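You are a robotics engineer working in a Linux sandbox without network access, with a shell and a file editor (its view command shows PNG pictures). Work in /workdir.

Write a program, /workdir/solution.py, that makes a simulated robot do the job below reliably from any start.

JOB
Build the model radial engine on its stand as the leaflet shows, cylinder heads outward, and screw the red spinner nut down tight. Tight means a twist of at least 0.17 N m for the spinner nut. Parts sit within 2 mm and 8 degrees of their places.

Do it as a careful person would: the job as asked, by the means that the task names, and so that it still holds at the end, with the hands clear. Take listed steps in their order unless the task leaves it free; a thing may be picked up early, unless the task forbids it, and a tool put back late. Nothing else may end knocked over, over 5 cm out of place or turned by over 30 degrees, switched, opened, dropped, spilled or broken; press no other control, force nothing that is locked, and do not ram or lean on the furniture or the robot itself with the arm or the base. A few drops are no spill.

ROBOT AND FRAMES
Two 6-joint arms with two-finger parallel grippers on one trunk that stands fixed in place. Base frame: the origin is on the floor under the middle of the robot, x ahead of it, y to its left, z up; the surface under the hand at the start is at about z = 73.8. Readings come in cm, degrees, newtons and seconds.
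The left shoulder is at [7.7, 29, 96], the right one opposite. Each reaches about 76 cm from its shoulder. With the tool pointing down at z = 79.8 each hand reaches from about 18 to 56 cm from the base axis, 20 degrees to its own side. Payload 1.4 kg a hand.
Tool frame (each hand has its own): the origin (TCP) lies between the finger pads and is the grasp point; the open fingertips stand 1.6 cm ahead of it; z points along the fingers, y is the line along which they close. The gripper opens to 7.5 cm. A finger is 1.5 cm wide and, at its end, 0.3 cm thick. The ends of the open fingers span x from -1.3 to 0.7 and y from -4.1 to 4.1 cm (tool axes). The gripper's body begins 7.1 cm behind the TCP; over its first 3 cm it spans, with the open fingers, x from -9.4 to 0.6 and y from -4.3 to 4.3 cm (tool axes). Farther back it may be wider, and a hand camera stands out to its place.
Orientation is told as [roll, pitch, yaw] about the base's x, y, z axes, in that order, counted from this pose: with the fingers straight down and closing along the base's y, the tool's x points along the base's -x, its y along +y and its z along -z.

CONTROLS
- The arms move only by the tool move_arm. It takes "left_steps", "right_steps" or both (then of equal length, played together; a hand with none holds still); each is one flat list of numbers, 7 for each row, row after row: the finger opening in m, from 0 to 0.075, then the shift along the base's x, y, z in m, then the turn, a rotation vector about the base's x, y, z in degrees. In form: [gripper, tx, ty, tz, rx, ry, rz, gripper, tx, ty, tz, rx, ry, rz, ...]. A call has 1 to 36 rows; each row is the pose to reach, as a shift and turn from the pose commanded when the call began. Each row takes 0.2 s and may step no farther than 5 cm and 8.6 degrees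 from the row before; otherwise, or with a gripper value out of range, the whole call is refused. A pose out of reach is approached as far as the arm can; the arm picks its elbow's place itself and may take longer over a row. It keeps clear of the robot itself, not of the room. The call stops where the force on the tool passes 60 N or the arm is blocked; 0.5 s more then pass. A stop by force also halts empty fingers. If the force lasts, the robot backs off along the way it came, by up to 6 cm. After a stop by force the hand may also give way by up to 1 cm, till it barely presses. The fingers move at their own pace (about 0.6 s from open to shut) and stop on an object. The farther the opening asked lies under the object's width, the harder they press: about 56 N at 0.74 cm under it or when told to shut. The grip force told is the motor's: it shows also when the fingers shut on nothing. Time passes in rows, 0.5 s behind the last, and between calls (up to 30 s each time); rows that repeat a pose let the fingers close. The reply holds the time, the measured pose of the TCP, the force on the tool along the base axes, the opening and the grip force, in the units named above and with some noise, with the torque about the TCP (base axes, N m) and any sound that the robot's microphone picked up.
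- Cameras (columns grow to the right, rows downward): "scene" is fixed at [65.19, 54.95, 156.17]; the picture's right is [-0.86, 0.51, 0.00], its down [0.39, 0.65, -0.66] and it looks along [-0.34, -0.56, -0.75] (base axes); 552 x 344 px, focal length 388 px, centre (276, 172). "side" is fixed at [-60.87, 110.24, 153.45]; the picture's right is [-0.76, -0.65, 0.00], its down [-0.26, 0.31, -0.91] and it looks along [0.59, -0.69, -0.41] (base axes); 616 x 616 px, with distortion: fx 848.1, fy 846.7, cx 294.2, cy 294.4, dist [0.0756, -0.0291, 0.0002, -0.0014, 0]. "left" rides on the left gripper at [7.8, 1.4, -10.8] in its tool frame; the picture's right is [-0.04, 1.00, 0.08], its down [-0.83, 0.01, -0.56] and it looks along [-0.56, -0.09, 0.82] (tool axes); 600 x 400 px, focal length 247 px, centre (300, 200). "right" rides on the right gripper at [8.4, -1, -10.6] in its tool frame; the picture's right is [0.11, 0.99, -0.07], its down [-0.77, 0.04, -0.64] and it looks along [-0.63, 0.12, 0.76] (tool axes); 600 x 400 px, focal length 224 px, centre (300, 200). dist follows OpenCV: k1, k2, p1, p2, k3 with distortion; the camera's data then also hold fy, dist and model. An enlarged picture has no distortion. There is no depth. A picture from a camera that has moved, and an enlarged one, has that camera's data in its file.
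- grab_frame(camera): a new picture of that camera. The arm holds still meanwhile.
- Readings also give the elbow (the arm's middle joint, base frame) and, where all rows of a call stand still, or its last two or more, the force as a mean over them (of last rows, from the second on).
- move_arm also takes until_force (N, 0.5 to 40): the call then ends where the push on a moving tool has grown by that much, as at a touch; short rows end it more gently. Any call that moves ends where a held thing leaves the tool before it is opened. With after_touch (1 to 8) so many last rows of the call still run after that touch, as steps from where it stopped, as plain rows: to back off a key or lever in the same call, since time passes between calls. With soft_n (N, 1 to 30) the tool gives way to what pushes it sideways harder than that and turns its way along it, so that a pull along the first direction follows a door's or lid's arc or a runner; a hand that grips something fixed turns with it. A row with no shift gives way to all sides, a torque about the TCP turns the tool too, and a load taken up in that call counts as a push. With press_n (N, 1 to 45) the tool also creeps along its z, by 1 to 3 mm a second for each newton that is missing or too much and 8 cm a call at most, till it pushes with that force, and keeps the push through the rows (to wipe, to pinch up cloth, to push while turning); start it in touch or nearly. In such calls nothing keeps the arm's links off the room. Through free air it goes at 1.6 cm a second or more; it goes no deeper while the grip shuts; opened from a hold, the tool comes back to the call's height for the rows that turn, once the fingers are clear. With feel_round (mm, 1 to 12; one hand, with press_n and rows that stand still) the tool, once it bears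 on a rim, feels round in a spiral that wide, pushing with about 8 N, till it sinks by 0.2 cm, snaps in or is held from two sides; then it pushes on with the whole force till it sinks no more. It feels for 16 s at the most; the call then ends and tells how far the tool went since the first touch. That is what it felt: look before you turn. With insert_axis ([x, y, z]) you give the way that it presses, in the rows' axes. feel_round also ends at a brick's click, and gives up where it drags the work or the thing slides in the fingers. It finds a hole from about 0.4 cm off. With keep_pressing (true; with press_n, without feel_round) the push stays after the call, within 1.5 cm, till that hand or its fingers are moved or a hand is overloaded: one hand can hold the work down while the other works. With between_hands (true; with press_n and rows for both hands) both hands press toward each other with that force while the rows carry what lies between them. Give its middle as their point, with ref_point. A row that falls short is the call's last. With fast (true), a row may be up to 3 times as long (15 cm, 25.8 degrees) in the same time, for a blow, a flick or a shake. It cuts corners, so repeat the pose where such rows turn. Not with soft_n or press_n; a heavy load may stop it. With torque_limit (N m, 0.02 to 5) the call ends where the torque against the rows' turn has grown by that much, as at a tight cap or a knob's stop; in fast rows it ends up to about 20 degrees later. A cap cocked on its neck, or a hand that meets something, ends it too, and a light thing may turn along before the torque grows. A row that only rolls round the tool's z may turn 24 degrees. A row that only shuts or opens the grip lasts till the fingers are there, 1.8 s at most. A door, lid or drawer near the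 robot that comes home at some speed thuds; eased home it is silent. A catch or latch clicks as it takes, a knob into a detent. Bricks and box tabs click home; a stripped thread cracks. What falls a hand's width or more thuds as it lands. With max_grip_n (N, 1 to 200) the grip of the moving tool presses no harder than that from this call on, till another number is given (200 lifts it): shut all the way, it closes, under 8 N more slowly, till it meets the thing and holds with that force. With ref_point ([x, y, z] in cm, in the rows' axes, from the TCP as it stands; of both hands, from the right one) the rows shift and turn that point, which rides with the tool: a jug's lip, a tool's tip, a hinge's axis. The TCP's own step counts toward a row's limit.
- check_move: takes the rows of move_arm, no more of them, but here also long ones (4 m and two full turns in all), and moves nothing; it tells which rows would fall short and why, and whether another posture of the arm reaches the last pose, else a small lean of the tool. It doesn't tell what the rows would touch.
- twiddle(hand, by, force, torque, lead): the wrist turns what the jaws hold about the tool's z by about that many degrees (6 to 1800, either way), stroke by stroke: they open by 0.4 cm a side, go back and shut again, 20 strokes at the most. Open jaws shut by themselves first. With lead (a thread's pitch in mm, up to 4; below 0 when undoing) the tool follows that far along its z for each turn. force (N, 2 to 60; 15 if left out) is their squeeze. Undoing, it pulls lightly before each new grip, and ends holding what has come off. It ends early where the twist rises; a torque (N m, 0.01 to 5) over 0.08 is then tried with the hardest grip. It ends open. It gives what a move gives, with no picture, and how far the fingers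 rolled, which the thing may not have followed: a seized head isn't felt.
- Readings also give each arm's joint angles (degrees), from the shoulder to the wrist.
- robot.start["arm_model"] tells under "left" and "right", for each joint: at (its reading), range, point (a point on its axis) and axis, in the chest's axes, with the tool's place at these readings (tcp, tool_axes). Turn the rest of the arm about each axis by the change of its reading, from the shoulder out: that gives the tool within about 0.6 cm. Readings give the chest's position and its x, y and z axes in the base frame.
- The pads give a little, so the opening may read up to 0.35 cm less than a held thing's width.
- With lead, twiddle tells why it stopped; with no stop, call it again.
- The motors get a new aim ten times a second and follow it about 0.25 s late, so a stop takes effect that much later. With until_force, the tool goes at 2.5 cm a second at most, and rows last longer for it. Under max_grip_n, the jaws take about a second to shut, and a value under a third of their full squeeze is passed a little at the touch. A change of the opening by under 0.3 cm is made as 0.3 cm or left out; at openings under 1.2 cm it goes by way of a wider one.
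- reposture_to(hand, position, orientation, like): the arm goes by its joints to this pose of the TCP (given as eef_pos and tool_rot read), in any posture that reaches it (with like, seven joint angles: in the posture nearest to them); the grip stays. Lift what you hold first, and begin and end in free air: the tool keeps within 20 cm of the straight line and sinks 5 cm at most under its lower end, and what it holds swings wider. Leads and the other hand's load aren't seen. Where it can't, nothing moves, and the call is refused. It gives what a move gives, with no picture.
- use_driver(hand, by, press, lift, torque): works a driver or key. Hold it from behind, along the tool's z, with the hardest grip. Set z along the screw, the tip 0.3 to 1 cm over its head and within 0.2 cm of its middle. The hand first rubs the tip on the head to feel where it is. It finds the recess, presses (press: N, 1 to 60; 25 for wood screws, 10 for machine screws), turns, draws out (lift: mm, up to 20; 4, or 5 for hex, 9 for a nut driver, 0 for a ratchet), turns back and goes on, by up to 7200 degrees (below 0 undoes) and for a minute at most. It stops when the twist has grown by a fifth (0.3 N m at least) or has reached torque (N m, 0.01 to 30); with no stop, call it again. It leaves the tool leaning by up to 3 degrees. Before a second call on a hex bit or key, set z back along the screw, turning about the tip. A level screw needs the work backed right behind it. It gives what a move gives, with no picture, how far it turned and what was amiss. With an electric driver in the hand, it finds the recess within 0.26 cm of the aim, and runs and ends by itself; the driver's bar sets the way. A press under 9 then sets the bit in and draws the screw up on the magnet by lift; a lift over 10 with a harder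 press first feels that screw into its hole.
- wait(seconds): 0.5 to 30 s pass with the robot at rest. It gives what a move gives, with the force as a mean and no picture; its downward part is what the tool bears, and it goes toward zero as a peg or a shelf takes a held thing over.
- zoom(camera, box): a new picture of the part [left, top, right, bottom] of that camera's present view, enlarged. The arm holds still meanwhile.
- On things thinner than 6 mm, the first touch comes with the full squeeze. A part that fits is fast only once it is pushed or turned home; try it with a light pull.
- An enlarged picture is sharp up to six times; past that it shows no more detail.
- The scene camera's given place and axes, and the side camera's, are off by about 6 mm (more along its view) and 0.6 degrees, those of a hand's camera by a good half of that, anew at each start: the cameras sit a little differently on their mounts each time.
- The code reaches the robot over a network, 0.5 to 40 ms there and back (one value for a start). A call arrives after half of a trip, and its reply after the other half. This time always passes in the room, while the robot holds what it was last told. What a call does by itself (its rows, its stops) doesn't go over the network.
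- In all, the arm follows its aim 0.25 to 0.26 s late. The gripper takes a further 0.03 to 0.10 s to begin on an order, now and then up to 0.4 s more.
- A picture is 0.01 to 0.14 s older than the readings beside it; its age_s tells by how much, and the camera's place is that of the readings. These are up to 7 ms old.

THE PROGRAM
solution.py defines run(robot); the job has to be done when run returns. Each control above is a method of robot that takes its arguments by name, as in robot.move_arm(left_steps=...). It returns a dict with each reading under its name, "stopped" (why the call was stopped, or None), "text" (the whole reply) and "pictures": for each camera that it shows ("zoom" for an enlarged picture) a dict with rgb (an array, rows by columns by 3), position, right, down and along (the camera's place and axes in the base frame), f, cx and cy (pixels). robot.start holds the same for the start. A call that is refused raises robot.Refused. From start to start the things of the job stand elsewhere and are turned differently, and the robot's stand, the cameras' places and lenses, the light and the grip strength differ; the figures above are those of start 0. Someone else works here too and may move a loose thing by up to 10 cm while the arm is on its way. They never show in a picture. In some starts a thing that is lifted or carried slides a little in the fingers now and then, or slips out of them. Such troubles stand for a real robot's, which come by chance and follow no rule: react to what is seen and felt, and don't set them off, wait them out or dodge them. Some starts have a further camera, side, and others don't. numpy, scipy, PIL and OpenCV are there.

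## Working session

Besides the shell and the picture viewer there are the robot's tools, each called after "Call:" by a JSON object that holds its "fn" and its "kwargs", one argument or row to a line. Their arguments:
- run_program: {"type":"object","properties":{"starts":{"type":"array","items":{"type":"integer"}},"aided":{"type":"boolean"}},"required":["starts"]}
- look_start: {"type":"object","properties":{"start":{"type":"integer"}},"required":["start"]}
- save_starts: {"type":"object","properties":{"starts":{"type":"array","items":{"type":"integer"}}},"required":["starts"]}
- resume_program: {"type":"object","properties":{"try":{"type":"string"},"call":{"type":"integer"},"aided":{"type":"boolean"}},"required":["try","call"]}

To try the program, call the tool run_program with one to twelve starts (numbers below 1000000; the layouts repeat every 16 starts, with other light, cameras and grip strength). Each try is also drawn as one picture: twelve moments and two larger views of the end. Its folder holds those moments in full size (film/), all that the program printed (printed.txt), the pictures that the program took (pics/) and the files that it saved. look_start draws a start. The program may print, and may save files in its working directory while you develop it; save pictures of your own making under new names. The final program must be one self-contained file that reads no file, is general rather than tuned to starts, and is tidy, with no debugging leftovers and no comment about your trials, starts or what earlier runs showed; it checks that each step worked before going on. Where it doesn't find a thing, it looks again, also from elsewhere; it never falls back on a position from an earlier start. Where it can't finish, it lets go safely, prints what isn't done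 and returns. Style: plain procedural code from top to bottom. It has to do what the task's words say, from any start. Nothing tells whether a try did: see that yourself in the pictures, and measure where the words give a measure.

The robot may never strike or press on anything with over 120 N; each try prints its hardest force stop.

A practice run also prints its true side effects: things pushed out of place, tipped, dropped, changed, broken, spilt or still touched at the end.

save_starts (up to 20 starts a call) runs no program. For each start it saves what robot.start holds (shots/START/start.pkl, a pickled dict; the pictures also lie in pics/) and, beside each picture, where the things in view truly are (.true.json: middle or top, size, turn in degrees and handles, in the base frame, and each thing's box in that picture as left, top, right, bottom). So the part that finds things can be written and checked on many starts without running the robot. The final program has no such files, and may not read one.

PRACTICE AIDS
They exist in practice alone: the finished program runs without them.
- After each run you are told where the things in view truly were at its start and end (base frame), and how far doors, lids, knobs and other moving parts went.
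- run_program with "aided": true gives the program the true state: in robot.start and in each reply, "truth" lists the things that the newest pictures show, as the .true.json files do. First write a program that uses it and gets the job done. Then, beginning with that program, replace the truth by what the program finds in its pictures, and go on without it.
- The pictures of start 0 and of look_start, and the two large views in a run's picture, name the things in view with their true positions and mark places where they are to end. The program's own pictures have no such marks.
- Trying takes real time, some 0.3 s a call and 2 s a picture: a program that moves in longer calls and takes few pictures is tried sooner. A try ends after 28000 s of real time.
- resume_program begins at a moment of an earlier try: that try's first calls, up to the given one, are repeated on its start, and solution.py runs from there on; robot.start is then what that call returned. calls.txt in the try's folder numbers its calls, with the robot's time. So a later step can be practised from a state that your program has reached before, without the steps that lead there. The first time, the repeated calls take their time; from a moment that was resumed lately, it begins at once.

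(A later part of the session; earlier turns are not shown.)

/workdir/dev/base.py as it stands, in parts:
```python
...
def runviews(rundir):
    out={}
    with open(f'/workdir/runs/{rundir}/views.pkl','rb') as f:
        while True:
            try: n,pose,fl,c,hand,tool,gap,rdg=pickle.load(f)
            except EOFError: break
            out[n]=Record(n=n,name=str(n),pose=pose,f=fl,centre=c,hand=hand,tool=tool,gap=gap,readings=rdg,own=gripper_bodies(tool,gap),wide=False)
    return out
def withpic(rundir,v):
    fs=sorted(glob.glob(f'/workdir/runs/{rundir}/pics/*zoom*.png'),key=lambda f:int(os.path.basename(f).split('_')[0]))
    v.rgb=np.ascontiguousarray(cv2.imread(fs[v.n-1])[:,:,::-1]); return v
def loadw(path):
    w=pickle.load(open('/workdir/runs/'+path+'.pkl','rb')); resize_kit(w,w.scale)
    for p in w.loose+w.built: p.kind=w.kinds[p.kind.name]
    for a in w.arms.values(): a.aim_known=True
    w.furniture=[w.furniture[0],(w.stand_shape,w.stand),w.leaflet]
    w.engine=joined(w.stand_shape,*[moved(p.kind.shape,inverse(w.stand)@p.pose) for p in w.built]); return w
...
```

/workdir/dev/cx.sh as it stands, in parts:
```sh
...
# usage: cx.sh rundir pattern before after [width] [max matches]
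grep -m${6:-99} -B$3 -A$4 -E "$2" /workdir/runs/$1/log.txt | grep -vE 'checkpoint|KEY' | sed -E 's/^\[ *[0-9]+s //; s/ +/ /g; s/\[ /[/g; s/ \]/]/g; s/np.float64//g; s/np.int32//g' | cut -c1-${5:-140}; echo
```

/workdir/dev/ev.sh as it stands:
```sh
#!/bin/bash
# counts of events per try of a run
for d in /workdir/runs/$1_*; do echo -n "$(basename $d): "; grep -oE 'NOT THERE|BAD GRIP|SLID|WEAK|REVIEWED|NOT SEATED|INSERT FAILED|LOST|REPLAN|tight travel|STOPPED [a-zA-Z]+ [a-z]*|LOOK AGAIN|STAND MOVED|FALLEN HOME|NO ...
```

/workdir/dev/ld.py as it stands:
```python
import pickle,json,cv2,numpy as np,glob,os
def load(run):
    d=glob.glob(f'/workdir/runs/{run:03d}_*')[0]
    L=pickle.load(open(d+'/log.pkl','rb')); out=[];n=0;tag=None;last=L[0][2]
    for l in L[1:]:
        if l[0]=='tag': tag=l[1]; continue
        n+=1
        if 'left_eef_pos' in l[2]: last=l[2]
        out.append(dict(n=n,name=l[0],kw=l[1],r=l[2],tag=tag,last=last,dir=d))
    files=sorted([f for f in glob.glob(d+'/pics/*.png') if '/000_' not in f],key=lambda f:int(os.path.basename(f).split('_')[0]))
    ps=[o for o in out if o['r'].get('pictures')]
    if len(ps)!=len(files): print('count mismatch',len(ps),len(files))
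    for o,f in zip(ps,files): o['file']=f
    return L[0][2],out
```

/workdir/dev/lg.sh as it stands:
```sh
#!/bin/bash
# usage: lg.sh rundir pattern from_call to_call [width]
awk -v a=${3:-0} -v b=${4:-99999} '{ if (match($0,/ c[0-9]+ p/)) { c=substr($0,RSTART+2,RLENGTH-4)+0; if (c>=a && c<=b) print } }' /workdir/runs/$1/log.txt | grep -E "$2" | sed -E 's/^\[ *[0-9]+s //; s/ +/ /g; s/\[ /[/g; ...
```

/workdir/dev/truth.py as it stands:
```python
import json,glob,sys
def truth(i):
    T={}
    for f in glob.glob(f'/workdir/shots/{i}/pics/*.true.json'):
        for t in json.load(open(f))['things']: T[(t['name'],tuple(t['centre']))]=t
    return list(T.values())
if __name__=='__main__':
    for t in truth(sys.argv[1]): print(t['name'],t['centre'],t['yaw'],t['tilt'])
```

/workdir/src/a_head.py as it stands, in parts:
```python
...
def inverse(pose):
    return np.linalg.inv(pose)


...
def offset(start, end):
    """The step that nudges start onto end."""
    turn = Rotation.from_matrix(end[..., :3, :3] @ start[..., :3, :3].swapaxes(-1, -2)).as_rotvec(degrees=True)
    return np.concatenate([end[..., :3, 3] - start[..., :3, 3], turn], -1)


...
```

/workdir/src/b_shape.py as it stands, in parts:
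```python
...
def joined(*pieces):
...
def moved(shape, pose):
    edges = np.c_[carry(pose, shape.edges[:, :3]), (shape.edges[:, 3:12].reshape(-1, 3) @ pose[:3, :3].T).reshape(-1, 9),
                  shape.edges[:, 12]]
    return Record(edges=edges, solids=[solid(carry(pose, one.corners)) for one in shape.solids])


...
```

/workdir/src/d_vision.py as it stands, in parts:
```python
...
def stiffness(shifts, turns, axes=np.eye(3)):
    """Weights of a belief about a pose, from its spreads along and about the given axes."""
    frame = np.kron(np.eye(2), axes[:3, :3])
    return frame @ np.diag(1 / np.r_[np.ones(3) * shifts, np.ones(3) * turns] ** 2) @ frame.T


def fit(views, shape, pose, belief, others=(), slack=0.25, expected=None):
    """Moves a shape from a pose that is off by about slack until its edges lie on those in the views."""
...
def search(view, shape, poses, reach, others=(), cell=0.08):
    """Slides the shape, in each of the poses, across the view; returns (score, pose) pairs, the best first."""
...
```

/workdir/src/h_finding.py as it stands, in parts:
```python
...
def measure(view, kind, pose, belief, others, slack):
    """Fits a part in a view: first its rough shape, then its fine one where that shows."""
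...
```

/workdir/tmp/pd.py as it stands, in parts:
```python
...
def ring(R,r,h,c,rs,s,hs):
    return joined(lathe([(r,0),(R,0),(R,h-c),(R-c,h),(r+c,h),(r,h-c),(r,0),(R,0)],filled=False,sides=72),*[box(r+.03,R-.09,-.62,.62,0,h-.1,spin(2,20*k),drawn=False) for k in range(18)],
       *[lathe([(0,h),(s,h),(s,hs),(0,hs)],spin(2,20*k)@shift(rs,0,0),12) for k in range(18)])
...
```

Call:
{"fn": "run_program", "kwargs": {
  "starts": [30,47,32,17,42,23,24,28],
  "aided": true
}}

```text
start 30: the program ran to its end; ended at 1099 s after 705 calls; force stops 0; side effects: none; picture: runs/025_start30/film.png
truly, at the start (base frame, cm): engine stand middle [39.4, -3.7, 78.3], turned -110.0 degrees; model crankshaft middle [49.5, 28.4, 80.1], turned -54.0 degrees; finned cylinder middle [45.9, -45.6, 76.0], turned -144.0 degrees; finned cylinder middle [22.0, -15.2, 76.9], turned -169.0 degrees; finned cylinder middle [25.8, -1.2, 76.9], turned 18.0 degrees; finned cylinder middle [32.2, 26.9, 76.9], turned -25.0 degrees; finned cylinder middle [43.9, -15.8, 76.9], turned 38.0 degrees; finned cylinder middle [47.3, 21.2, 76.9], turned -15.0 degrees; finned cylinder middle [21.1, 9.7, 76.6], turned -11.0 degrees; finned cylinder middle [30.4, -39.1, 76.9], turned -141.0 degrees; finned cylinder middle [43.9, 15.8, 76.9], turned 161.0 degrees; ignition ring middle [39.9, -25.6, 76.0], turned -74.0 degrees; large brass gear middle [24.5, 29.5, 76.1], turned -14.0 degrees; gear cover middle [23.4, -34.8, 76.1], turned -133.0 degrees; small steel gear middle [30.9, -33.0, 76.0], turned -16.0 degrees; nose case middle [19.5, -27.8, 76.1], turned -39.0 degrees
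truly, at the end (base frame, cm): engine stand middle [39.4, -3.7, 78.3], turned -110.0 degrees; model crankshaft middle [39.4, -3.7, 84.5], turned -112.0 degrees; finned cylinder middle [42.8, -9.4, 79.7], turned -60.0 degrees; finned cylinder middle [38.2, -10.3, 79.7], turned -100.0 degrees; finned cylinder middle [38.2, 2.9, 79.7], turned 100.0 degrees; finned cylinder middle [45.7, -1.4, 79.7], turned 20.0 degrees; finned cylinder middle [45.7, -6.0, 79.7], turned -20.0 degrees; finned cylinder middle [42.7, 2.1, 79.7], turned 60.0 degrees; finned cylinder middle [34.3, -8.0, 79.7], turned -140.0 degrees; finned cylinder middle [34.3, 0.6, 79.7], turned 141.0 degrees; finned cylinder middle [32.7, -3.7, 79.7], turned -180.0 degrees; ignition ring middle [39.4, -3.7, 81.6], turned 167.0 degrees; large brass gear middle [39.4, -3.7, 81.7], turned 106.0 degrees; gear cover middle [39.4, -3.7, 82.9], turned 59.0 degrees; small steel gear middle [39.4, -3.7, 84.1], turned -49.0 degrees; nose case middle [39.4, -3.7, 85.3], turned 137.0 degrees
The engine is built and its spinner nut is tight.
calls 705 wait 1940 cpu 158

start 47: the program ran to its end; ended at 1185 s after 786 calls; force stops 0; side effects: none; picture: runs/025_start47/film.png
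truly, at the start (base frame, cm): engine stand middle [52.5, 1.8, 77.4], turned -71.0 degrees; model crankshaft middle [57.0, 35.4, 79.2], turned 103.0 degrees; finned cylinder middle [66.3, -19.8, 75.9], turned 149.0 degrees; finned cylinder middle [40.5, -8.8, 75.9], turned -24.0 degrees; finned cylinder middle [48.7, 42.4, 75.1], turned -17.0 degrees; finned cylinder middle [43.3, 29.3, 75.9], turned 77.0 degrees; finned cylinder middle [63.5, -11.2, 75.9], turned -38.0 degrees; finned cylinder middle [55.6, 29.7, 75.9], turned 170.0 degrees; finned cylinder middle [60.7, 38.3, 75.9], turned 146.0 degrees; finned cylinder middle [66.6, -40.6, 74.9], turned -17.0 degrees; finned cylinder middle [60.2, 22.4, 75.9], turned 47.0 degrees; ignition ring middle [54.4, -19.7, 75.0], turned 155.0 degrees; large brass gear middle [57.8, -27.9, 75.1], turned 140.0 degrees; gear cover middle [36.4, 27.0, 75.2], turned -4.0 degrees; small steel gear middle [48.1, -32.6, 75.0], turned 121.0 degrees; nose case middle [40.3, -19.7, 75.2], turned -161.0 degrees
truly, at the end (base frame, cm): engine stand middle [52.5, 1.8, 77.4], turned -71.0 degrees; model crankshaft middle [52.6, 1.8, 83.8], turned 108.0 degrees; finned cylinder middle [51.1, -4.9, 78.8], turned -101.0 degrees; finned cylinder middle [58.9, -0.7, 78.8], turned -22.0 degrees; finned cylinder middle [56.1, 7.7, 78.8], turned 59.0 degrees; finned cylinder middle [59.1, 4.0, 78.8], turned 18.0 degrees; finned cylinder middle [55.8, -4.2, 78.8], turned -63.0 degrees; finned cylinder middle [51.5, 8.6, 78.8], turned 99.0 degrees; finned cylinder middle [45.7, 2.0, 78.8], turned 179.0 degrees; finned cylinder middle [47.4, 6.4, 78.8], turned 139.0 degrees; finned cylinder middle [47.1, -2.4, 78.8], turned -142.0 degrees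; ignition ring middle [52.6, 1.9, 80.8], turned -162.0 degrees; large brass gear middle [52.5, 1.9, 80.9], turned -180.0 degrees; gear cover middle [52.5, 1.9, 82.2], turned 45.0 degrees; small steel gear middle [52.5, 1.9, 83.4], turned 107.0 degrees; nose case middle [52.6, 1.8, 84.6], turned 159.0 degrees
The engine is built and its spinner nut is tight.
calls 786 wait 1980 cpu 144

start 32: the program ran to its end; ended at 1113 s after 720 calls; force stops 0; side effects: none; picture: runs/025_start32/film.png
truly, at the start (base frame, cm): engine stand middle [47.3, -0.6, 77.5], turned -83.0 degrees; model crankshaft middle [45.9, 31.8, 79.3], turned -119.0 degrees; finned cylinder middle [41.4, -35.3, 76.1], turned 159.0 degrees; finned cylinder middle [54.9, -18.3, 76.1], turned -152.0 degrees; finned cylinder middle [43.2, -16.3, 76.1], turned 165.0 degrees; finned cylinder middle [31.5, 25.2, 76.1], turned -41.0 degrees; finned cylinder middle [30.2, -1.3, 76.1], turned -71.0 degrees; finned cylinder middle [49.7, 23.4, 76.1], turned 39.0 degrees; finned cylinder middle [38.6, 34.5, 76.1], turned -8.0 degrees; finned cylinder middle [50.1, -33.8, 76.1], turned 26.0 degrees; finned cylinder middle [56.1, 22.3, 76.1], turned -132.0 degrees; ignition ring middle [61.1, -29.2, 75.2], turned 143.0 degrees; large brass gear middle [49.3, -44.3, 74.9], turned 165.0 degrees; gear cover middle [25.4, 11.7, 75.2], turned 156.0 degrees; small steel gear middle [44.2, -24.0, 75.2], turned 95.0 degrees; nose case middle [34.9, -35.7, 75.4], turned 102.0 degrees
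truly, at the end (base frame, cm): engine stand middle [47.3, -0.6, 77.5], turned -83.0 degrees; model crankshaft middle [47.3, -0.6, 83.8], turned -175.0 degrees; finned cylinder middle [40.8, 0.9, 78.9], turned 167.0 degrees; finned cylinder middle [44.7, -6.8, 78.9], turned -114.0 degrees; finned cylinder middle [49.2, -7.1, 78.9], turned -73.0 degrees; finned cylinder middle [51.9, 4.3, 78.9], turned 47.0 degrees; finned cylinder middle [43.3, 4.8, 78.9], turned 127.0 degrees; finned cylinder middle [53.0, -4.4, 78.9], turned -33.0 degrees; finned cylinder middle [41.3, -3.7, 78.9], turned -153.0 degrees; finned cylinder middle [54.0, 0.2, 78.9], turned 6.0 degrees; finned cylinder middle [47.7, 6.1, 78.9], turned 87.0 degrees; ignition ring middle [47.3, -0.7, 80.8], turned -179.0 degrees; large brass gear middle [47.3, -0.7, 81.0], turned -89.0 degrees; gear cover middle [47.3, -0.6, 82.2], turned -36.0 degrees; small steel gear middle [47.3, -0.6, 83.4], turned 86.0 degrees; nose case middle [47.3, -0.6, 84.6], turned 77.0 degrees
The engine is built and its spinner nut is tight.
calls 720 wait 1971 cpu 149

start 17: the program ran to its end; ended at 1172 s after 741 calls; force stops 0; side effects: none; picture: runs/025_start17/film.png
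truly, at the start (base frame, cm): engine stand middle [41.8, -10.1, 78.3], turned -88.0 degrees; model crankshaft middle [49.9, 23.0, 80.3], turned 75.0 degrees; finned cylinder middle [33.5, -39.0, 76.7], turned -88.0 degrees; finned cylinder middle [26.6, -23.0, 76.7], turned -51.0 degrees; finned cylinder middle [29.8, 13.4, 76.7], turned -96.0 degrees; finned cylinder middle [35.3, 21.2, 76.7], turned -97.0 degrees; finned cylinder middle [27.1, -10.7, 76.7], turned -65.0 degrees; finned cylinder middle [52.5, 16.9, 76.7], turned 164.0 degrees; finned cylinder middle [53.9, 2.7, 76.7], turned 74.0 degrees; finned cylinder middle [45.9, -45.2, 76.7], turned -163.0 degrees; finned cylinder middle [24.8, 9.0, 76.3], turned -159.0 degrees; ignition ring middle [40.3, -27.5, 75.7], turned 142.0 degrees; large brass gear middle [24.0, -33.4, 75.8], turned 173.0 degrees; gear cover middle [24.8, 1.0, 75.6], turned -159.0 degrees; small steel gear middle [24.0, -39.3, 75.7], turned 69.0 degrees; nose case middle [37.4, -43.8, 75.9], turned -71.0 degrees
truly, at the end (base frame, cm): engine stand middle [41.9, -10.0, 78.3], turned -88.0 degrees; model crankshaft middle [41.9, -10.0, 85.4], turned 1.0 degrees; finned cylinder middle [49.5, -9.8, 79.9], turned 2.0 degrees; finned cylinder middle [47.8, -14.7, 79.9], turned -38.0 degrees; finned cylinder middle [47.5, -5.0, 79.9], turned 42.0 degrees; finned cylinder middle [34.7, -7.7, 79.9], turned 163.0 degrees; finned cylinder middle [43.4, -17.4, 79.9], turned -78.0 degrees; finned cylinder middle [42.9, -2.5, 79.9], turned 82.0 degrees; finned cylinder middle [34.8, -12.9, 79.9], turned -158.0 degrees; finned cylinder middle [37.9, -3.6, 79.9], turned 122.0 degrees; finned cylinder middle [38.3, -16.7, 79.9], turned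 -119.0 degrees; ignition ring middle [41.8, -10.0, 82.0], turned 13.0 degrees; large brass gear middle [41.8, -10.0, 82.2], turned -1.0 degrees; gear cover middle [41.9, -10.0, 83.6], turned -83.0 degrees; small steel gear middle [41.9, -10.0, 84.9], turned -129.0 degrees; nose case middle [41.9, -10.0, 86.3], turned 6.0 degrees
The engine is built and its spinner nut is tight.
calls 741 wait 2002 cpu 159

start 42: the simulator could not run this start; take another

start 23: the program ran to its end; ended at 1130 s after 685 calls; force stops 0; side effects: none; picture: runs/025_start23/film.png
truly, at the start (base frame, cm): engine stand middle [40.9, -5.0, 77.8], turned -86.0 degrees; model crankshaft middle [47.4, 26.7, 79.7], turned 1.0 degrees; finned cylinder middle [54.6, -36.9, 76.2], turned 70.0 degrees; finned cylinder middle [32.2, -18.3, 76.2], turned 18.0 degrees; finned cylinder middle [27.6, -0.7, 76.2], turned -18.0 degrees; finned cylinder middle [33.3, 21.3, 76.2], turned 104.0 degrees; finned cylinder middle [50.0, -17.0, 76.2], turned 117.0 degrees; finned cylinder middle [45.4, 20.5, 76.2], turned -107.0 degrees; finned cylinder middle [53.0, 19.5, 76.2], turned 123.0 degrees; finned cylinder middle [43.9, -38.8, 76.2], turned -175.0 degrees; finned cylinder middle [25.1, 23.0, 76.2], turned -95.0 degrees; ignition ring middle [41.6, -25.4, 75.2], turned -173.0 degrees; large brass gear middle [35.0, -37.6, 75.4], turned 47.0 degrees; gear cover middle [23.1, -10.3, 75.2], turned -16.0 degrees; small steel gear middle [35.4, -30.2, 75.3], turned 119.0 degrees; nose case middle [50.4, -23.8, 75.4], turned 99.0 degrees
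truly, at the end (base frame, cm): engine stand middle [40.9, -5.0, 77.8], turned -86.0 degrees; model crankshaft middle [40.9, -5.0, 84.6], turned 2.0 degrees; finned cylinder middle [36.9, 1.1, 79.3], turned 124.0 degrees; finned cylinder middle [48.2, -4.5, 79.3], turned 4.0 degrees; finned cylinder middle [34.3, -7.9, 79.3], turned -157.0 degrees; finned cylinder middle [41.7, 2.2, 79.3], turned 84.0 degrees; finned cylinder middle [46.8, -9.3, 79.3], turned -37.0 degrees; finned cylinder middle [33.9, -2.9, 79.3], turned 164.0 degrees; finned cylinder middle [37.7, -11.4, 79.3], turned -117.0 degrees; finned cylinder middle [42.6, -12.0, 79.3], turned -76.0 degrees; finned cylinder middle [46.2, 0.0, 79.3], turned 44.0 degrees; ignition ring middle [40.9, -4.8, 81.3], turned -162.0 degrees; large brass gear middle [40.9, -5.0, 81.5], turned 30.0 degrees; gear cover middle [40.9, -5.0, 82.8], turned -44.0 degrees; small steel gear middle [40.9, -5.0, 84.1], turned 90.0 degrees; nose case middle [40.9, -5.0, 85.4], turned 115.0 degrees
The engine is built and its spinner nut is tight.
calls 685 wait 1956 cpu 161

start 24: the program ran to its end; ended at 1177 s after 748 calls; force stops 0; side effects: none; picture: runs/025_start24/film.png
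truly, at the start (base frame, cm): engine stand middle [47.2, -5.2, 77.0], turned -61.0 degrees; model crankshaft middle [45.4, 31.9, 78.9], turned -177.0 degrees; finned cylinder middle [58.2, -22.2, 75.4], turned 108.0 degrees; finned cylinder middle [34.1, -4.3, 75.4], turned 103.0 degrees; finned cylinder middle [27.5, 27.9, 75.4], turned -155.0 degrees; finned cylinder middle [30.6, 23.1, 75.4], turned -167.0 degrees; finned cylinder middle [59.7, -16.5, 75.4], turned -177.0 degrees; finned cylinder middle [47.0, 24.3, 75.4], turned -60.0 degrees; finned cylinder middle [49.5, 37.1, 75.4], turned -153.0 degrees; finned cylinder middle [62.6, -31.8, 75.4], turned -71.0 degrees; finned cylinder middle [25.7, 13.5, 75.4], turned -114.0 degrees; ignition ring middle [48.8, -23.1, 74.5], turned 128.0 degrees; large brass gear middle [49.7, -33.5, 74.6], turned 149.0 degrees; gear cover middle [33.6, 35.1, 74.6], turned 37.0 degrees; small steel gear middle [38.1, -37.3, 74.5], turned -97.0 degrees; nose case middle [38.3, -30.3, 74.6], turned 25.0 degrees
truly, at the end (base frame, cm): engine stand middle [47.2, -5.2, 77.0], turned -62.0 degrees; model crankshaft middle [47.2, -5.2, 83.7], turned 117.0 degrees; finned cylinder middle [41.0, -1.4, 78.5], turned 149.0 degrees; finned cylinder middle [51.7, -10.9, 78.5], turned -52.0 degrees; finned cylinder middle [42.4, -10.6, 78.5], turned -132.0 degrees; finned cylinder middle [40.1, -6.3, 78.5], turned -171.0 degrees; finned cylinder middle [47.0, -12.4, 78.5], turned -91.0 degrees; finned cylinder middle [49.8, 1.5, 78.5], turned 69.0 degrees; finned cylinder middle [44.9, 1.6, 78.5], turned 109.0 degrees; finned cylinder middle [54.3, -6.7, 78.5], turned -11.0 degrees; finned cylinder middle [53.5, -1.8, 78.5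], turned 28.0 degrees; ignition ring middle [47.1, -5.2, 80.5], turned 137.0 degrees; large brass gear middle [47.2, -5.2, 80.6], turned 168.0 degrees; gear cover middle [47.2, -5.2, 82.0], turned -81.0 degrees; small steel gear middle [47.2, -5.2, 83.3], turned 126.0 degrees; nose case middle [47.2, -5.2, 84.5], turned -125.0 degrees
The engine is built and its spinner nut is tight.
calls 748 wait 2033 cpu 145

start 28: the program ran to its end; ended at 1187 s after 799 calls; force stops 0; side effects: none; picture: runs/025_start28/film.png
truly, at the start (base frame, cm): engine stand middle [47.1, 0.8, 78.9], turned -76.0 degrees; model crankshaft middle [54.6, 33.6, 80.8], turned 137.0 degrees; finned cylinder middle [38.0, -22.6, 77.3], turned -109.0 degrees; finned cylinder middle [30.6, -16.6, 77.0], turned 141.0 degrees; finned cylinder middle [33.6, 6.0, 77.3], turned -47.0 degrees; finned cylinder middle [40.7, 26.8, 77.3], turned 154.0 degrees; finned cylinder middle [32.8, -26.9, 77.3], turned -32.0 degrees; finned cylinder middle [55.9, 27.2, 77.3], turned -65.0 degrees; finned cylinder middle [30.6, 20.9, 77.1], turned -36.0 degrees; finned cylinder middle [48.5, -29.8, 77.3], turned 82.0 degrees; finned cylinder middle [53.2, 20.9, 77.3], turned 93.0 degrees; ignition ring middle [51.4, -16.1, 76.4], turned -163.0 degrees; large brass gear middle [36.3, 18.2, 76.5], turned -43.0 degrees; gear cover middle [37.9, -32.2, 76.5], turned -147.0 degrees; small steel gear middle [48.7, -38.7, 75.5], turned -84.0 degrees; nose case middle [58.2, -34.5, 76.5], turned -80.0 degrees
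truly, at the end (base frame, cm): engine stand middle [47.1, 0.9, 78.9], turned -76.0 degrees; model crankshaft middle [47.1, 0.9, 85.6], turned 102.0 degrees; finned cylinder middle [45.1, -6.1, 80.4], turned -106.0 degrees; finned cylinder middle [53.7, -2.4, 80.4], turned -26.0 degrees; finned cylinder middle [54.2, 2.5, 80.4], turned 14.0 degrees; finned cylinder middle [46.7, 8.1, 80.4], turned 94.0 degrees; finned cylinder middle [50.0, -5.8, 80.4], turned -66.0 degrees; finned cylinder middle [42.2, 6.1, 80.4], turned 134.0 degrees; finned cylinder middle [51.4, 6.7, 80.4], turned 54.0 degrees; finned cylinder middle [41.1, -3.1, 80.4], turned -146.0 degrees; finned cylinder middle [40.0, 1.7, 80.4], turned 174.0 degrees; ignition ring middle [47.3, 0.9, 82.4], turned 80.0 degrees; large brass gear middle [47.1, 0.8, 82.6], turned -76.0 degrees; gear cover middle [47.1, 0.9, 83.9], turned -163.0 degrees; small steel gear middle [47.1, 0.9, 85.2], turned 107.0 degrees; nose case middle [47.1, 0.9, 86.4], turned -37.0 degrees
The engine is built and its spinner nut is tight.
calls 799 wait 1952 cpu 154
```

```bash
cd /workdir; dev/ev.sh 025 2>/dev/null; for d in runs/024_* runs/025_*; do [ -f $d/log.txt ] || continue; echo "== $d"; grep -B3 -A0 'sits? ignition' $d/log.txt | grep -E 'sits|down' | tail -3 | sed -E 's/^\[ *[0-9]+s //; s/ +/ /g; s/\[ /[/g; s/ \]/]/g; s/along.*//; s/ignition ring//' | tr '\n' '|'; echo; done
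```

```text
025_start17: 1 INSERT FAILED;4 KEY;1 REVIEWED;1 SLID;4 STOPPED stopped in;11 WEAK;5 down 1;3 down 2;2 down 3;4 held hidden;2 tight travel;
025_start23: 2 KEY;3 REVIEWED;1 SLID;2 STOPPED stopped in;15 WEAK;2 down 1;4 held hidden;3 tight travel;
025_start24: 8 KEY;1 LOOK AGAIN;1 NOT THERE;1 REVIEWED;8 STOPPED stopped in;3 WEAK;2 down 1;4 held hidden;3 tight travel;
025_start28: 2 KEY;1 LOOK AGAIN;1 NOT THERE;2 REVIEWED;2 STOPPED stopped in;30 WEAK;4 down 1;3 held hidden;
025_start30: 3 KEY;1 LOOK AGAIN;1 NOT THERE;3 STOPPED stopped in;6 WEAK;3 down 1;1 down 2;1 held hidden;1 tight travel;
025_start32: 2 KEY;1 REVIEWED;1 SLID;2 STOPPED stopped in;19 WEAK;7 down 1;5 down 2;1 down 3;9 held hidden;2 tight travel;
025_start47: 1 ASKEW;1 BAD GRIP;2 KEY;1 REPLAN;1 REVIEWED;2 STOPPED stopped in;3 WEAK;7 down 1;5 down 2;9 held hidden;
== runs/024_start11
c474 p239] sits?  [0.05 -0.2 0.03 0.09 -0.47 -0.] |c477 p241] sits?  [0.02 -0.21 0.04 0.12 -0.36 -0.] |c481 p243] sits?  [0.02 -0.18 0.05 0.02 -0.36 -0.] |
== runs/024_start13
c368 p189] down 0 [0.06 0.03 1.02 -0.16 -0.14 -0.06] [0.8, 2.1, 1.4]|c370 p191] sits?  [0.1 -0.09 0.99 -0.74 -0.42 0.01] |c374 p193] sits?  [0.13 -0.1 0.12 0.38 -0.55 -0.] |
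== runs/024_start14
c633 p369] down 0 [0.01 -0.07 0.97 0.16 -0.38 -0.11] [-0.7, -0.2, 0.9]|c635 p371] sits?  [-0. -0.04 1. 0.34 0.17 -0.] |c639 p373] sits?  [0.03 -0.04 0.06 0.01 -0.9 -0.] |
== runs/024_start15

== runs/024_start2
c442 p230] sits?  [0.18 -0.04 1. -0.71 -0.42 0.] |c446 p232] sits?  [0.18 -0.12 0.05 0.46 -0.69 -0.] |c450 p234] sits?  [0.15 -0.12 0.05 0.29 -0.44 -0.] |
== runs/024_start3
c617 p352] down 0 [0.07 -0.05 0.84 -0.05 -0.02 -0.11] [0.1, 0.4, 2.6]|c619 p354] sits?  [0.1 -0.06 0.87 0.12 -0.14 0.] |c623 p356] sits?  [0.09 -0.04 0.01 -0.01 -0.59 0.] |
== runs/024_start5
c396 p196] down 0 [0.02 -0.07 0.9 0.2 0.2 -0.1] [-0.5, -0.4, 2.4]|c398 p198] sits?  [-0.01 -0.02 0.95 0.6 0.06 -0.] |c402 p200] sits?  [-0.01 -0.05 0.05 -0.19 -0.55 0.] |
== runs/024_start6
c570 p304] down 0 [0.12 0.11 0.99 0.05 -0.41 -0.04] [0.7, 0.1, 2.1]|c572 p306] sits?  [0.16 0.02 1.02 0.09 -0.2 -0.] |c576 p308] sits?  [0.18 0.08 0.03 -0.23 -0.14 0.] |
== runs/025_start17
c425 p216] down 0 [-0.05 0.14 0.83 0.22 0.08 -0.02] [-1.9, -3.1, 1.4]|c427 p218] sits?  [-0.05 0.04 0.79 -0.39 0.22 0.] |c431 p220] sits?  [-0.06 0.06 0.09 0.35 -0.06 -0.] |
== runs/025_start23
c383 p188] sits?  [0.02 0.22 0.02 0.09 -0.58 -0.] |c387 p190] sits?  [0. 0.22 0.03 0.12 -0.38 -0.] |c391 p192] sits?  [-0. 0.23 0.04 0.03 -0.3 -0.] |
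== runs/025_start24
c380 p184] down 0 [-0.1 -0.03 0.55 -0.11 0.26 -0.04] [-0.7, -0.6, 1.2]|c382 p186] sits?  [0.02 -0.03 0.54 -0.26 0.26 0.] |c386 p188] sits?  [-0.02 -0.02 0.04 -0.45 -0.51 0.] |
== runs/025_start28
c375 p187] sits?  [0.16 0.03 1.01 -0.46 -0.48 0.] |c379 p189] sits?  [0.21 -0.03 0.05 0.59 -0.35 -0.] |c383 p191] sits?  [0.2 -0.03 0.04 0.44 -0.27 -0.] |
== runs/025_start30
c401 p222] down 0 [-0.01 0.11 0.94 0.31 -0.09 0.13] [0.1, 0.0, 2.2]|c403 p224] sits?  [0.14 -0.05 0.96 -0.13 -0.37 0.] |c407 p226] sits?  [0.18 -0.1 0.05 0.44 -0.66 -0.] |
== runs/025_start32
c411 p222] down 2 [0.02 0.13 0.97 0.05 -0.05 -0.08] [-0.5, 1.6, 3.5]|c413 p224] sits?  [0. 0.04 1.01 -0.18 -0.29 -0.] |c417 p226] sits?  [-0.01 -0.09 0.13 0.38 -0.11 -0.] |
== runs/025_start47
c458 p230] down 1 [0.12 0.07 1.02 0.11 -0.37 -0.04] [1.0, 1.9, 3.0]|c460 p232] sits?  [0.21 0.03 1.08 0.03 -0.94 0.] |c464 p234] sits?  [0.07 -0.03 0.05 0.69 -0.04 -0.] |
```

View /workdir/runs/025_start28/film.png

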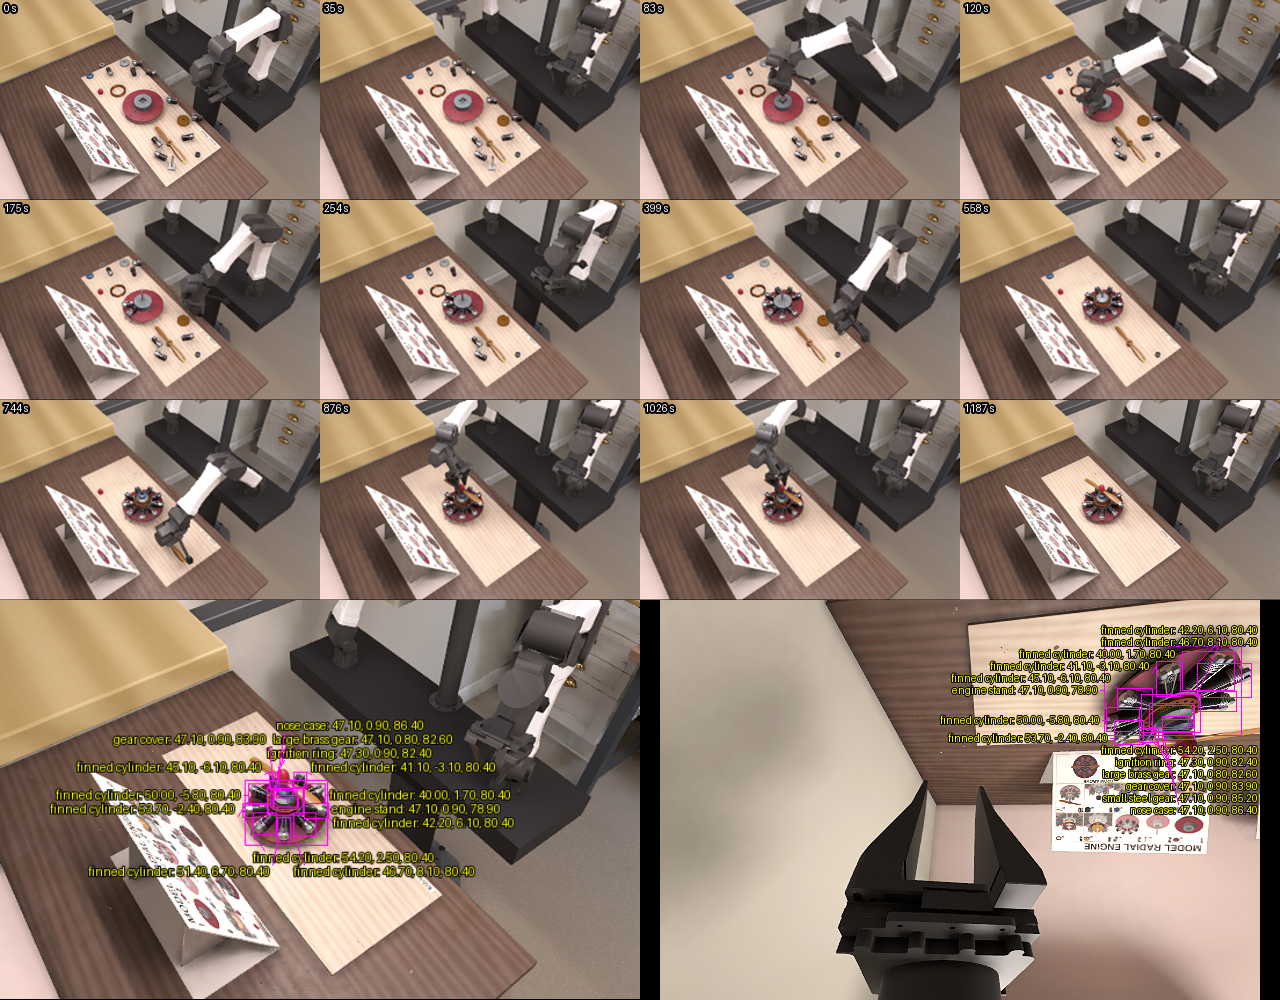

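```bash
cd /workdir && cat > tmp/ring.py <<'E'
exec(open('/workdir/dev/base.py').read())
import re
for run in sys.argv[1:]:
    log=open(f'runs/{run}/log.txt').read().splitlines()
    cp=[(int(m[1]),int(m[2]),int(m[3])) for l in log if (m:=re.search(r' p(\d+)\] ==== checkpoint (\d+) built (\d+)',l))]
    V=runviews(run); out=[]
    eng=[int(m[1]) for l in log if (m:=re.search(r' p(\d+)\] engine',l))]
    for k,(p,c,n) in enumerate(cp):
        if n<12: continue
        w=loadw(f'{run}/w{c}'); ring=w.built[11]
        E=joined(w.stand_shape,*[moved(q.kind.shape,inverse(w.stand)@q.pose) for q in w.built if q is not ring and q.kind.name!='propeller'])
        ns=[e for e in eng if p<=e<(cp[k+1][0] if k+1<len(cp) else 9999)]
        for e in (ns if n==12 else ns[::8]):
            v=withpic(run,V[e]); r=fit([v],E,w.stand,stiffness(.3,.5),[(ring.kind.shape,ring.pose)],.25)
            seat=r.pose@inverse(w.stand)@ring.pose
            m=measure(v,ring.kind,seat,stiffness((.3,.3,.05),(.5,.5,4)),[(E,r.pose)],.12)
            out.append(f'{n}:{offset(seat,m.pose)[0]:.2f},{offset(seat,m.pose)[1]:.2f}')
    print(run,' '.join(out))
E
python3 tmp/ring.py 024_start2 025_start30 024_start3 025_start47 024_start11
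```

```text
024_start2 12:0.14,-0.12 12:0.17,-0.12 12:0.16,-0.12 12:0.16,-0.13 13:0.16,-0.11 14:0.16,-0.10 15:0.16,-0.11 16:0.15,-0.11 17:0.15,-0.10 17:0.13,-0.10 17:0.12,-0.09 17:0.02,-0.01
025_start30 12:0.17,-0.10 12:0.18,-0.10 12:0.18,-0.10 12:0.17,-0.10 13:0.16,-0.10 14:0.16,-0.09 15:0.17,-0.10 16:0.16,-0.09 17:0.15,-0.09 17:0.17,-0.09 17:0.18,-0.09 17:0.04,0.03
024_start3 12:0.10,-0.04 12:0.10,-0.05 12:0.10,-0.04 12:0.09,-0.04 13:0.10,-0.04 14:0.10,-0.05 15:0.09,-0.04 15:0.08,-0.04 16:0.09,-0.05 17:0.08,-0.04 17:0.10,-0.04 17:0.11,-0.04
025_start47 12:0.07,-0.03 12:0.04,-0.02 12:0.04,0.00 12:0.03,0.01 13:0.05,-0.01 14:0.01,-0.00 15:0.01,-0.00 16:0.02,0.03 17:0.03,0.04 17:0.01,-0.01 17:0.01,-0.00 17:0.00,-0.00
024_start11 12:0.05,-0.16 12:0.01,-0.17 12:0.02,-0.18 12:0.06,-0.14 13:0.03,-0.15 14:0.05,-0.15 15:0.06,-0.15 16:0.03,-0.14 17:0.07,-0.11 17:0.05,-0.13 17:0.06,-0.13 17:0.06,-0.14 17:0.07,-0.15
```

```bash
cd /workdir && sed -i 's/(ns if n==12 else ns\[::8\])/(ns[-9:] if k==len(cp)-1 else [])/' tmp/ring.py && python3 tmp/ring.py 024_start2 025_start30 025_start17 025_start24 025_start28 025_start23 025_start32 024_start5 024_start6 024_start13 | sed 's/17://g'; for r in 024_start2 025_start30 025_start24; do sh dev/lg.sh $r 'NUT|stroke|STOPPED|back' 0 9999 150 | tail -17 | sed 's/stopped in row//; s/the commanded pose.*//'; echo; done
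```

```text
024_start2 0.12,-0.09 0.11,-0.08 0.11,-0.08 0.11,-0.09 0.11,-0.08 0.03,-0.03 0.02,-0.01 0.01,-0.01 0.02,-0.01
025_start30 0.17,-0.08 0.17,-0.08 0.17,-0.08 0.17,-0.08 0.04,0.03 0.04,0.04 0.04,0.03 0.04,0.03 0.03,0.03
025_start17 -0.06,0.05 -0.06,0.05 -0.06,0.05 -0.06,0.05 -0.06,0.05 -0.07,0.05 -0.07,0.04 -0.06,0.05 -0.07,0.06
025_start24 -0.01,-0.03 -0.05,-0.03 -0.05,-0.03 -0.04,-0.03 -0.06,-0.02 -0.05,-0.03 -0.06,-0.02 -0.05,-0.02 -0.05,-0.03
025_start28 0.19,-0.05 0.19,-0.06 0.19,-0.06 0.19,-0.06 0.19,-0.06 0.18,-0.05 0.19,-0.06 0.19,-0.05 0.20,-0.07
025_start23 0.02,0.11 0.02,0.11 0.02,0.11 0.02,0.11 0.02,0.12 0.02,0.12 0.02,0.11 0.02,0.12 0.02,0.12
025_start32 0.03,-0.07 0.03,-0.10 0.03,-0.08 0.03,-0.09 0.02,-0.08 0.03,-0.08 0.03,-0.07 0.03,-0.07 0.02,-0.09
024_start5 0.01,-0.06 0.01,-0.07 0.02,-0.06 0.02,-0.06 0.02,-0.06 0.02,-0.07 0.02,-0.07 0.02,-0.07 0.02,-0.08
024_start6 0.15,0.01 0.15,0.01 0.14,-0.00 0.17,-0.00 0.16,0.01 0.17,0.01 0.16,0.00 0.16,-0.03 0.00,0.00
024_start13 0.12,-0.10 0.12,-0.10 0.12,-0.10 0.12,-0.11 0.12,-0.11 0.12,-0.11 0.12,-0.10 0.12,-0.11 0.11,-0.09
c722 p328] NUT 0.86 [-0.05 -0.01 0.05 1.36 1.73 0.]
c722 p328] back [-0.06 -0.11 -0.05 -0.08 0.24 -0.2] 2241.5
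c725 p328] STOPPED  6 (right hand): the held thing left the tool; 
c725 p328] stroke 112.36 False 0.0 [0.01, -0.02, 0.01]
c731 p330] NUT 0.86 [-0.03 0.04 0.04 1.98 1.92 0.01]
c731 p330] back [0.03 0.08 0.05 0.21 -0.11 -0.08] 2353.85
c734 p330] STOPPED  6 (right hand): the held thing left the tool; 
c734 p330] stroke 111.81 False 0.0 [0.06, -0.06, -0.01]
c740 p332] NUT 0.84 [-0.06 0.03 0.04 1.33 1.3 0.]
c740 p332] back [-0.04 0.03 0.03 0.07 -0.13 0.14] 2465.66
c742 p332] STOPPED  6 (right hand): the torque grew by the amount asked; 
c742 p332] stroke 1.52 True 2.45 [0.03, 0.01, 0.07]
c747 p334] NUT 0.86 [-0.04 -0.01 0.06 0.9 1.64 0.]
c747 p334] back [0.08 0.13 0.2 0.21 -0.28 0.23] 2505.66
c749 p334] STOPPED  4 (right hand): the torque grew by the amount asked; 
c749 p334] stroke 0.5 True 2.45 [0.0, -0.04, 0.06]
c754 p336] NUT 0.76 [0.01 -0.01 0.06 0.62 -1.91 -0.01]

c666 p318] STOPPED  16 (right hand): the held thing left the tool; 
c666 p318] stroke 150.31 False 0.49 [-0.02, -0.02, 0.02]
c672 p320] NUT 0.87 [0.02 -0.04 0.13 1.85 1.07 -0.]
c672 p320] back [0.05 0.03 -0.06 -0.02 0.02 0.04] 2094.1
c675 p320] stroke 148.49 False 2.34 [0.09, -0.05, 0.25]
c680 p322] NUT 0.87 [0.03 0. 0.09 2.68 0.33 -0.01]
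c680 p322] back [-0.05 0.04 0.05 0.1 -0.07 0.09] 2242.59
c683 p322] stroke 148.42 False 2.34 [0.04, -0.02, 0.2]
c688 p324] NUT 0.88 [0.01 -0. 0.09 2.68 -0.02 -0.02]
c688 p324] back [0.07 -0.05 0.05 0.11 -0.19 -0.25] 2391.01
c690 p324] STOPPED  4 (right hand): the torque grew by the amount asked; 
c690 p324] stroke 0.43 True 2.31 [0.01, -0.05, 0.01]
c695 p326] NUT 0.87 [0. -0. 0.08 2.6 -0.11 -0.02]
c695 p326] back [0.09 -0.11 0.06 -0.02 -0.2 0.04] 2431.01
c697 p326] STOPPED  5 (right hand): the torque grew by the amount asked; 
c697 p326] stroke 1.33 True 2.31 [0.02, 0.0, -0.02]
c702 p328] NUT 0.83 [0.04 -0.07 0.09 -0.15 -1.37 -0.]

c713 p321] NUT 0.86 [-0.03 0.01 0.04 0.03 0.45 0.]
c713 p321] back [-0.06 -0.11 -0.02 -0.03 0.11 0.17] 2199.57
c716 p321] STOPPED  6 (right hand): the held thing left the tool; 
c716 p321] stroke 110.22 False 0.02 [0.01, 0.03, -0.01]
c722 p323] NUT 0.86 [0.02 -0.01 0.09 -0.26 0.27 0.]
c722 p323] back [0.09 0.07 -0.02 0.12 0.06 0.11] 2309.79
c725 p323] STOPPED  7 (right hand): the held thing left the tool; 
c725 p323] stroke 114.42 False 0.0 [-0.06, 0.04, 0.05]
c731 p325] NUT 0.86 [-0.01 -0.02 0.12 2.23 1.03 -0.01]
c731 p325] back [-0.19 -0.13 0.09 -0.11 0.32 -0.09] 2424.21
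c733 p325] STOPPED  5 (right hand): the torque grew by the amount asked; 
c733 p325] stroke 1.69 True 2.45 [0.0, 0.11, 0.09]
c738 p327] NUT 0.85 [-0.03 -0.02 0.14 1.88 2.12 0.01]
c738 p327] back [0.25 0.08 0.08 0.12 -0.47 -0.15] 2464.21
c740 p327] STOPPED  4 (right hand): the torque grew by the amount asked; 
c740 p327] stroke 0.65 True 2.45 [0.0, -0.03, 0.08]
c745 p329] NUT 0.81 [0.02 -0.01 0.09 -0.45 0.51 0.01]
```

```bash
cd /workdir && cat > dev/nut.py <<'E'
import re,sys,glob
for d in sorted(sum([glob.glob(f'/workdir/runs/{a}*/log.txt') for a in sys.argv[1:]],[])):
    out=[]; z=None; lost=''
    for l in open(d):
        if m:=re.search(r'strokes (.*)',l): out.append('['+m[1]+']')
        if m:=re.search(r'NUT \S+ \[(.*)\]',l): z=float(m[1].split()[2]); lost=''
        if 'STOPPED' in l and 'left the tool' in l: lost='L'
        if m:=re.search(r'stroke (\S+) (\w+) (\S+) \[(.*)\]',l): out.append(f"{z*100:.0f}/{float(m[1]):.0f}{lost}{'T' if m[2]=='True' else ''}/{float(m[4].split(',')[2])*100:.0f}")
    if out: print(d.split('/')[3][4:],len(out)-1,*out[:2],'..',*out[-9:],f'end {z}')
E
python3 dev/nut.py 024 025
```

```text
start11 27 [left 23 45.0] 67/110/7 .. 19/110/5 16/110/7 8/110/8 4/109/12 4/108/52 3/13T/13 3/108/50 3/12T/9 3/11T/8 end -0.0
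start13 20 [right 29 22.5] 71/139/6 .. 29/139/7 25/140/10 21/139/3 19/140/9 14/140/7 12/138/37 11/138/24 11/1T/5 11/1T/5 end 0.07
start2 19 [right 31 7.5] 69/150/9 .. 18/149/5 12/150/4 13/149/7 6/149/4 6/148/23 5/112L/1 4/112L/-1 4/2T/7 6/0T/6 end 0.06
start3 18 [right 31 0.0] 65/149/6 .. 29/150/4 25/150/7 20/150/2 17/150/5 18/149/8 7/149/5 4/149/13 9/1T/8 7/0T/8 end -0.08
start5 22 [right 25 37.5] 55/119/8 .. 10/120/7 6/119/10 3/119/20 1/119/26 2/119/18 2/120/3 4/119/26 3/1T/6 1/1T/5 end 0.02
start6 26 [right 23 52.5] 77/110/4 .. 28/110/4 24/110/5 21/110/8 18/110/1 15/109/10 11/110/7 8/109/35 6/1T/12 7/1T/16 end 0.07
start17 19 [right 31 7.5] 68/150/10 .. 24/150/4 21/150/6 16/150/2 11/150/0 6/150/7 2/120L/6 4/111L/1 3/1T/3 4/0T/6 end 0.1
start23 18 [right 31 7.5] 69/150/6 .. 27/150/11 22/150/6 16/150/6 14/150/8 10/150/2 8/149/16 9/148/35 4/0T/8 4/0T/8 end 0.22
start24 20 [right 31 7.5] 60/149/7 .. 9/149/17 9/118L/-1 6/103L/2 5/106L/10 12/78L/-5 4/110L/-1 9/114L/5 12/2T/9 14/1T/8 end 0.09
start28 20 [right 28 37.5] 55/135/8 .. 14/135/5 10/135/8 7/134/27 3/134/27 3/134/28 3/134/28 3/134/27 3/1T/7 2/8T/4 end 0.05
start30 18 [right 31 7.5] 52/150/6 .. 20/150/6 18/150/5 14/148/28 3/149/20 11/150L/2 13/148/25 9/148/20 9/0T/1 8/1T/-2 end 0.09
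start32 19 [right 30 37.5] 66/145/3 .. 26/145/9 24/145/7 19/145/6 16/144/8 12/145/8 8/145/4 6/144/28 5/1T/14 3/1T/18 end 0.09
start47 22 [left 25 37.5] 65/120/8 .. 25/120/6 22/120/10 19/120/6 16/120/8 11/120/8 8/120/6 6/118/28 5/1T/16 6/1T/11 end 0.07
```

```bash
cd /workdir && sh dev/lg.sh 024_start11 'NUT|stroke|STOPPED|back|KEY|engine' 790 9999 170 | sed 's/stopped in row//; s/the commanded pose.*//'; grep -h KEY runs/02[2-5]*/log.txt | sed -E 's/^.*KEY //; s/[0-9.]+/N/g' | cut -c1-90 | sort | uniq -c; sed -n '815,845p' runs/024_start11/calls.txt | tr '\n' ';'
```

```text
c793 p347] engine 0.64 2363 [-0.19 0.12 0.01 0.01 0.28 0.14] WEAK
c793 p347] NUT 0.86 [0. 0.06 0.08 0.58 0.56 -0.]
c793 p347] back [-0.02 -0.07 -0.04 0.09 0.14 -0.11] 2197.68
c796 p347] stroke 110.19 False 2.39 [0.02, -0.08, 0.08]
c801 p349] engine 0.64 2310 [-0.15 0.11 0. 0.1 0.2 0.24] WEAK
c801 p349] NUT 0.85 [-0.18 -0.04 0.04 -0.06 -0.09 0.]
c801 p349] back [0.19 -0.06 0.06 -0.24 0.05 -0.28] 2307.86
c804 p349] stroke 109.36 False 2.39 [0.02, -0.05, 0.12]
c809 p351] engine 0.65 2335 [-0.14 0.13 -0.02 -0.07 0.12 0.04] WEAK
c809 p351] NUT 0.88 [-0.03 0. 0.04 0.22 1.19 -0.]
c809 p351] back [0.05 0.09 -0.06 0.15 0.02 0.16] 2417.22
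c812 p351] stroke 107.78 False 2.37 [0.06, -0.06, 0.52]
c817 p353] engine 0.64 2354 [-0.15 0.12 -0.02 -0.21 0.11 -0.26] WEAK
c817 p353] NUT 0.84 [0.02 0.03 0.03 0.75 0.9 -0.]
c817 p353] back [-0.1 -0.06 0.04 0.14 -0. 0.14] 2525.0
c819 p353] KEY  14 (left hand) the torque grew by the amount asked; 
c819 p353] STOPPED  14 (left hand): the torque grew by the amount asked; 
c819 p353] stroke 12.54 True 2.35 [0.01, 0.05, 0.13]
c824 p355] engine 0.65 2357 [-0.15 0.13 -0.02 -0.03 0.21 -0.23] WEAK
c824 p355] NUT 0.84 [-0.06 0.03 0.03 1.35 -1.56 -0.]
c824 p355] back [-0.02 -0.08 -0.01 -0.17 -0.46 0.19] 2565.0
c827 p355] stroke 108.02 False 2.37 [0.02, -0.01, 0.5]
c832 p357] engine 0.64 2372 [-0.17 0.12 -0.02 -0.17 0.18 -0.59] WEAK
c832 p357] NUT 0.85 [0.04 0.04 0.03 0.85 0.6 -0.]
c832 p357] back [-0.06 -0.05 -0.06 0.05 0.25 0.08] 2673.02
c834 p357] KEY  13 (left hand) the torque grew by the amount asked; 
c834 p357] STOPPED  13 (left hand): the torque grew by the amount asked; 
c834 p357] stroke 11.95 True 2.35 [0.0, -0.01, 0.09]
c839 p359] engine 0.64 2362 [-0.15 0.14 -0.02 -0.12 0.17 -0.6] WEAK
c839 p359] NUT 0.81 [-0.02 0.01 0.03 1.36 -1.64 -0.]
c839 p359] back [-0.08 0.11 0.06 0.14 0.04 0.08] 2713.02
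c841 p359] KEY  12 (left hand) the torque grew by the amount asked; 
c841 p359] STOPPED  12 (left hand): the torque grew by the amount asked; 
c841 p359] stroke 10.66 True 2.33 [0.02, -0.03, 0.08]
c846 p361] engine 0.6 1272 [0.03 0.27 0.07 0.13 -0.01 -0.27] WEAK
c846 p361] NUT 0.84 [0.06 0.08 -0. 1.51 0.43 0.]
    233 hardest press of base, trunk or arm so far N N
      1 heard thud
      3 left hand out of reach, approached as far as the arm can row N (row N: joint N at its end 
      1 left hand out of reach, approached as far as the arm can row N (row N: the arm can't take 
      3 left hand out of reach, approached as far as the arm can row N (row N: the arm would meet 
     22 right hand out of reach, approached as far as the arm can row N (row N: joint N at its end
      1 right hand out of reach, approached as far as the arm can row N (row N: the arm is stretch
     17 right hand out of reach, approached as far as the arm can row N (row N: the arm would meet
      2 stopped in row N (left hand) the held thing left the tool; the commanded pose is now the m
      7 stopped in row N (left hand) the torque grew by the amount asked; the commanded pose is no
      1 stopped in row N (right hand) the arm was blocked (forearm on something outside); the comm
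      4 stopped in row N (right hand) the arm was blocked; the commanded pose is now the measured 
     14 stopped in row N (right hand) the held thing left the tool; the commanded pose is now the 
     28 stopped in row N (right hand) the torque grew by the amount asked; the commanded pose is n
    577 stops so far N
    144 the right forearm leant on something, up to N N 
815 1309.8 s move_arm;816 1309.8 s zoom;817 1309.9 s zoom;818 1312.3 s move_arm;819 1318.4 s move_arm;820 1319.8 s move_arm;821 1320.5 s reposture_to;822 1322.0 s move_arm;823 1322.0 s zoom;824 1322.0 s zoom;825 1324.5 s move_arm;826 1338.2 s move_arm;827 1345.8 s move_arm;828 1347.1 s move_arm;829 1351.0 s move_arm;830 1353.1 s move_arm;831 1353.1 s zoom;832 1353.2 s zoom;833 1355.7 s move_arm;834 1360.7 s move_arm;835 1362.0 s move_arm;836 1362.8 s reposture_to;837 1364.3 s move_arm;838 1364.3 s zoom;839 1364.4 s zoom;840 1366.9 s move_arm;841 1371.7 s move_arm;842 1373.0 s move_arm;843 1374.2 s move_arm;844 1376.5 s move_arm;845 1376.5 s zoom;
```

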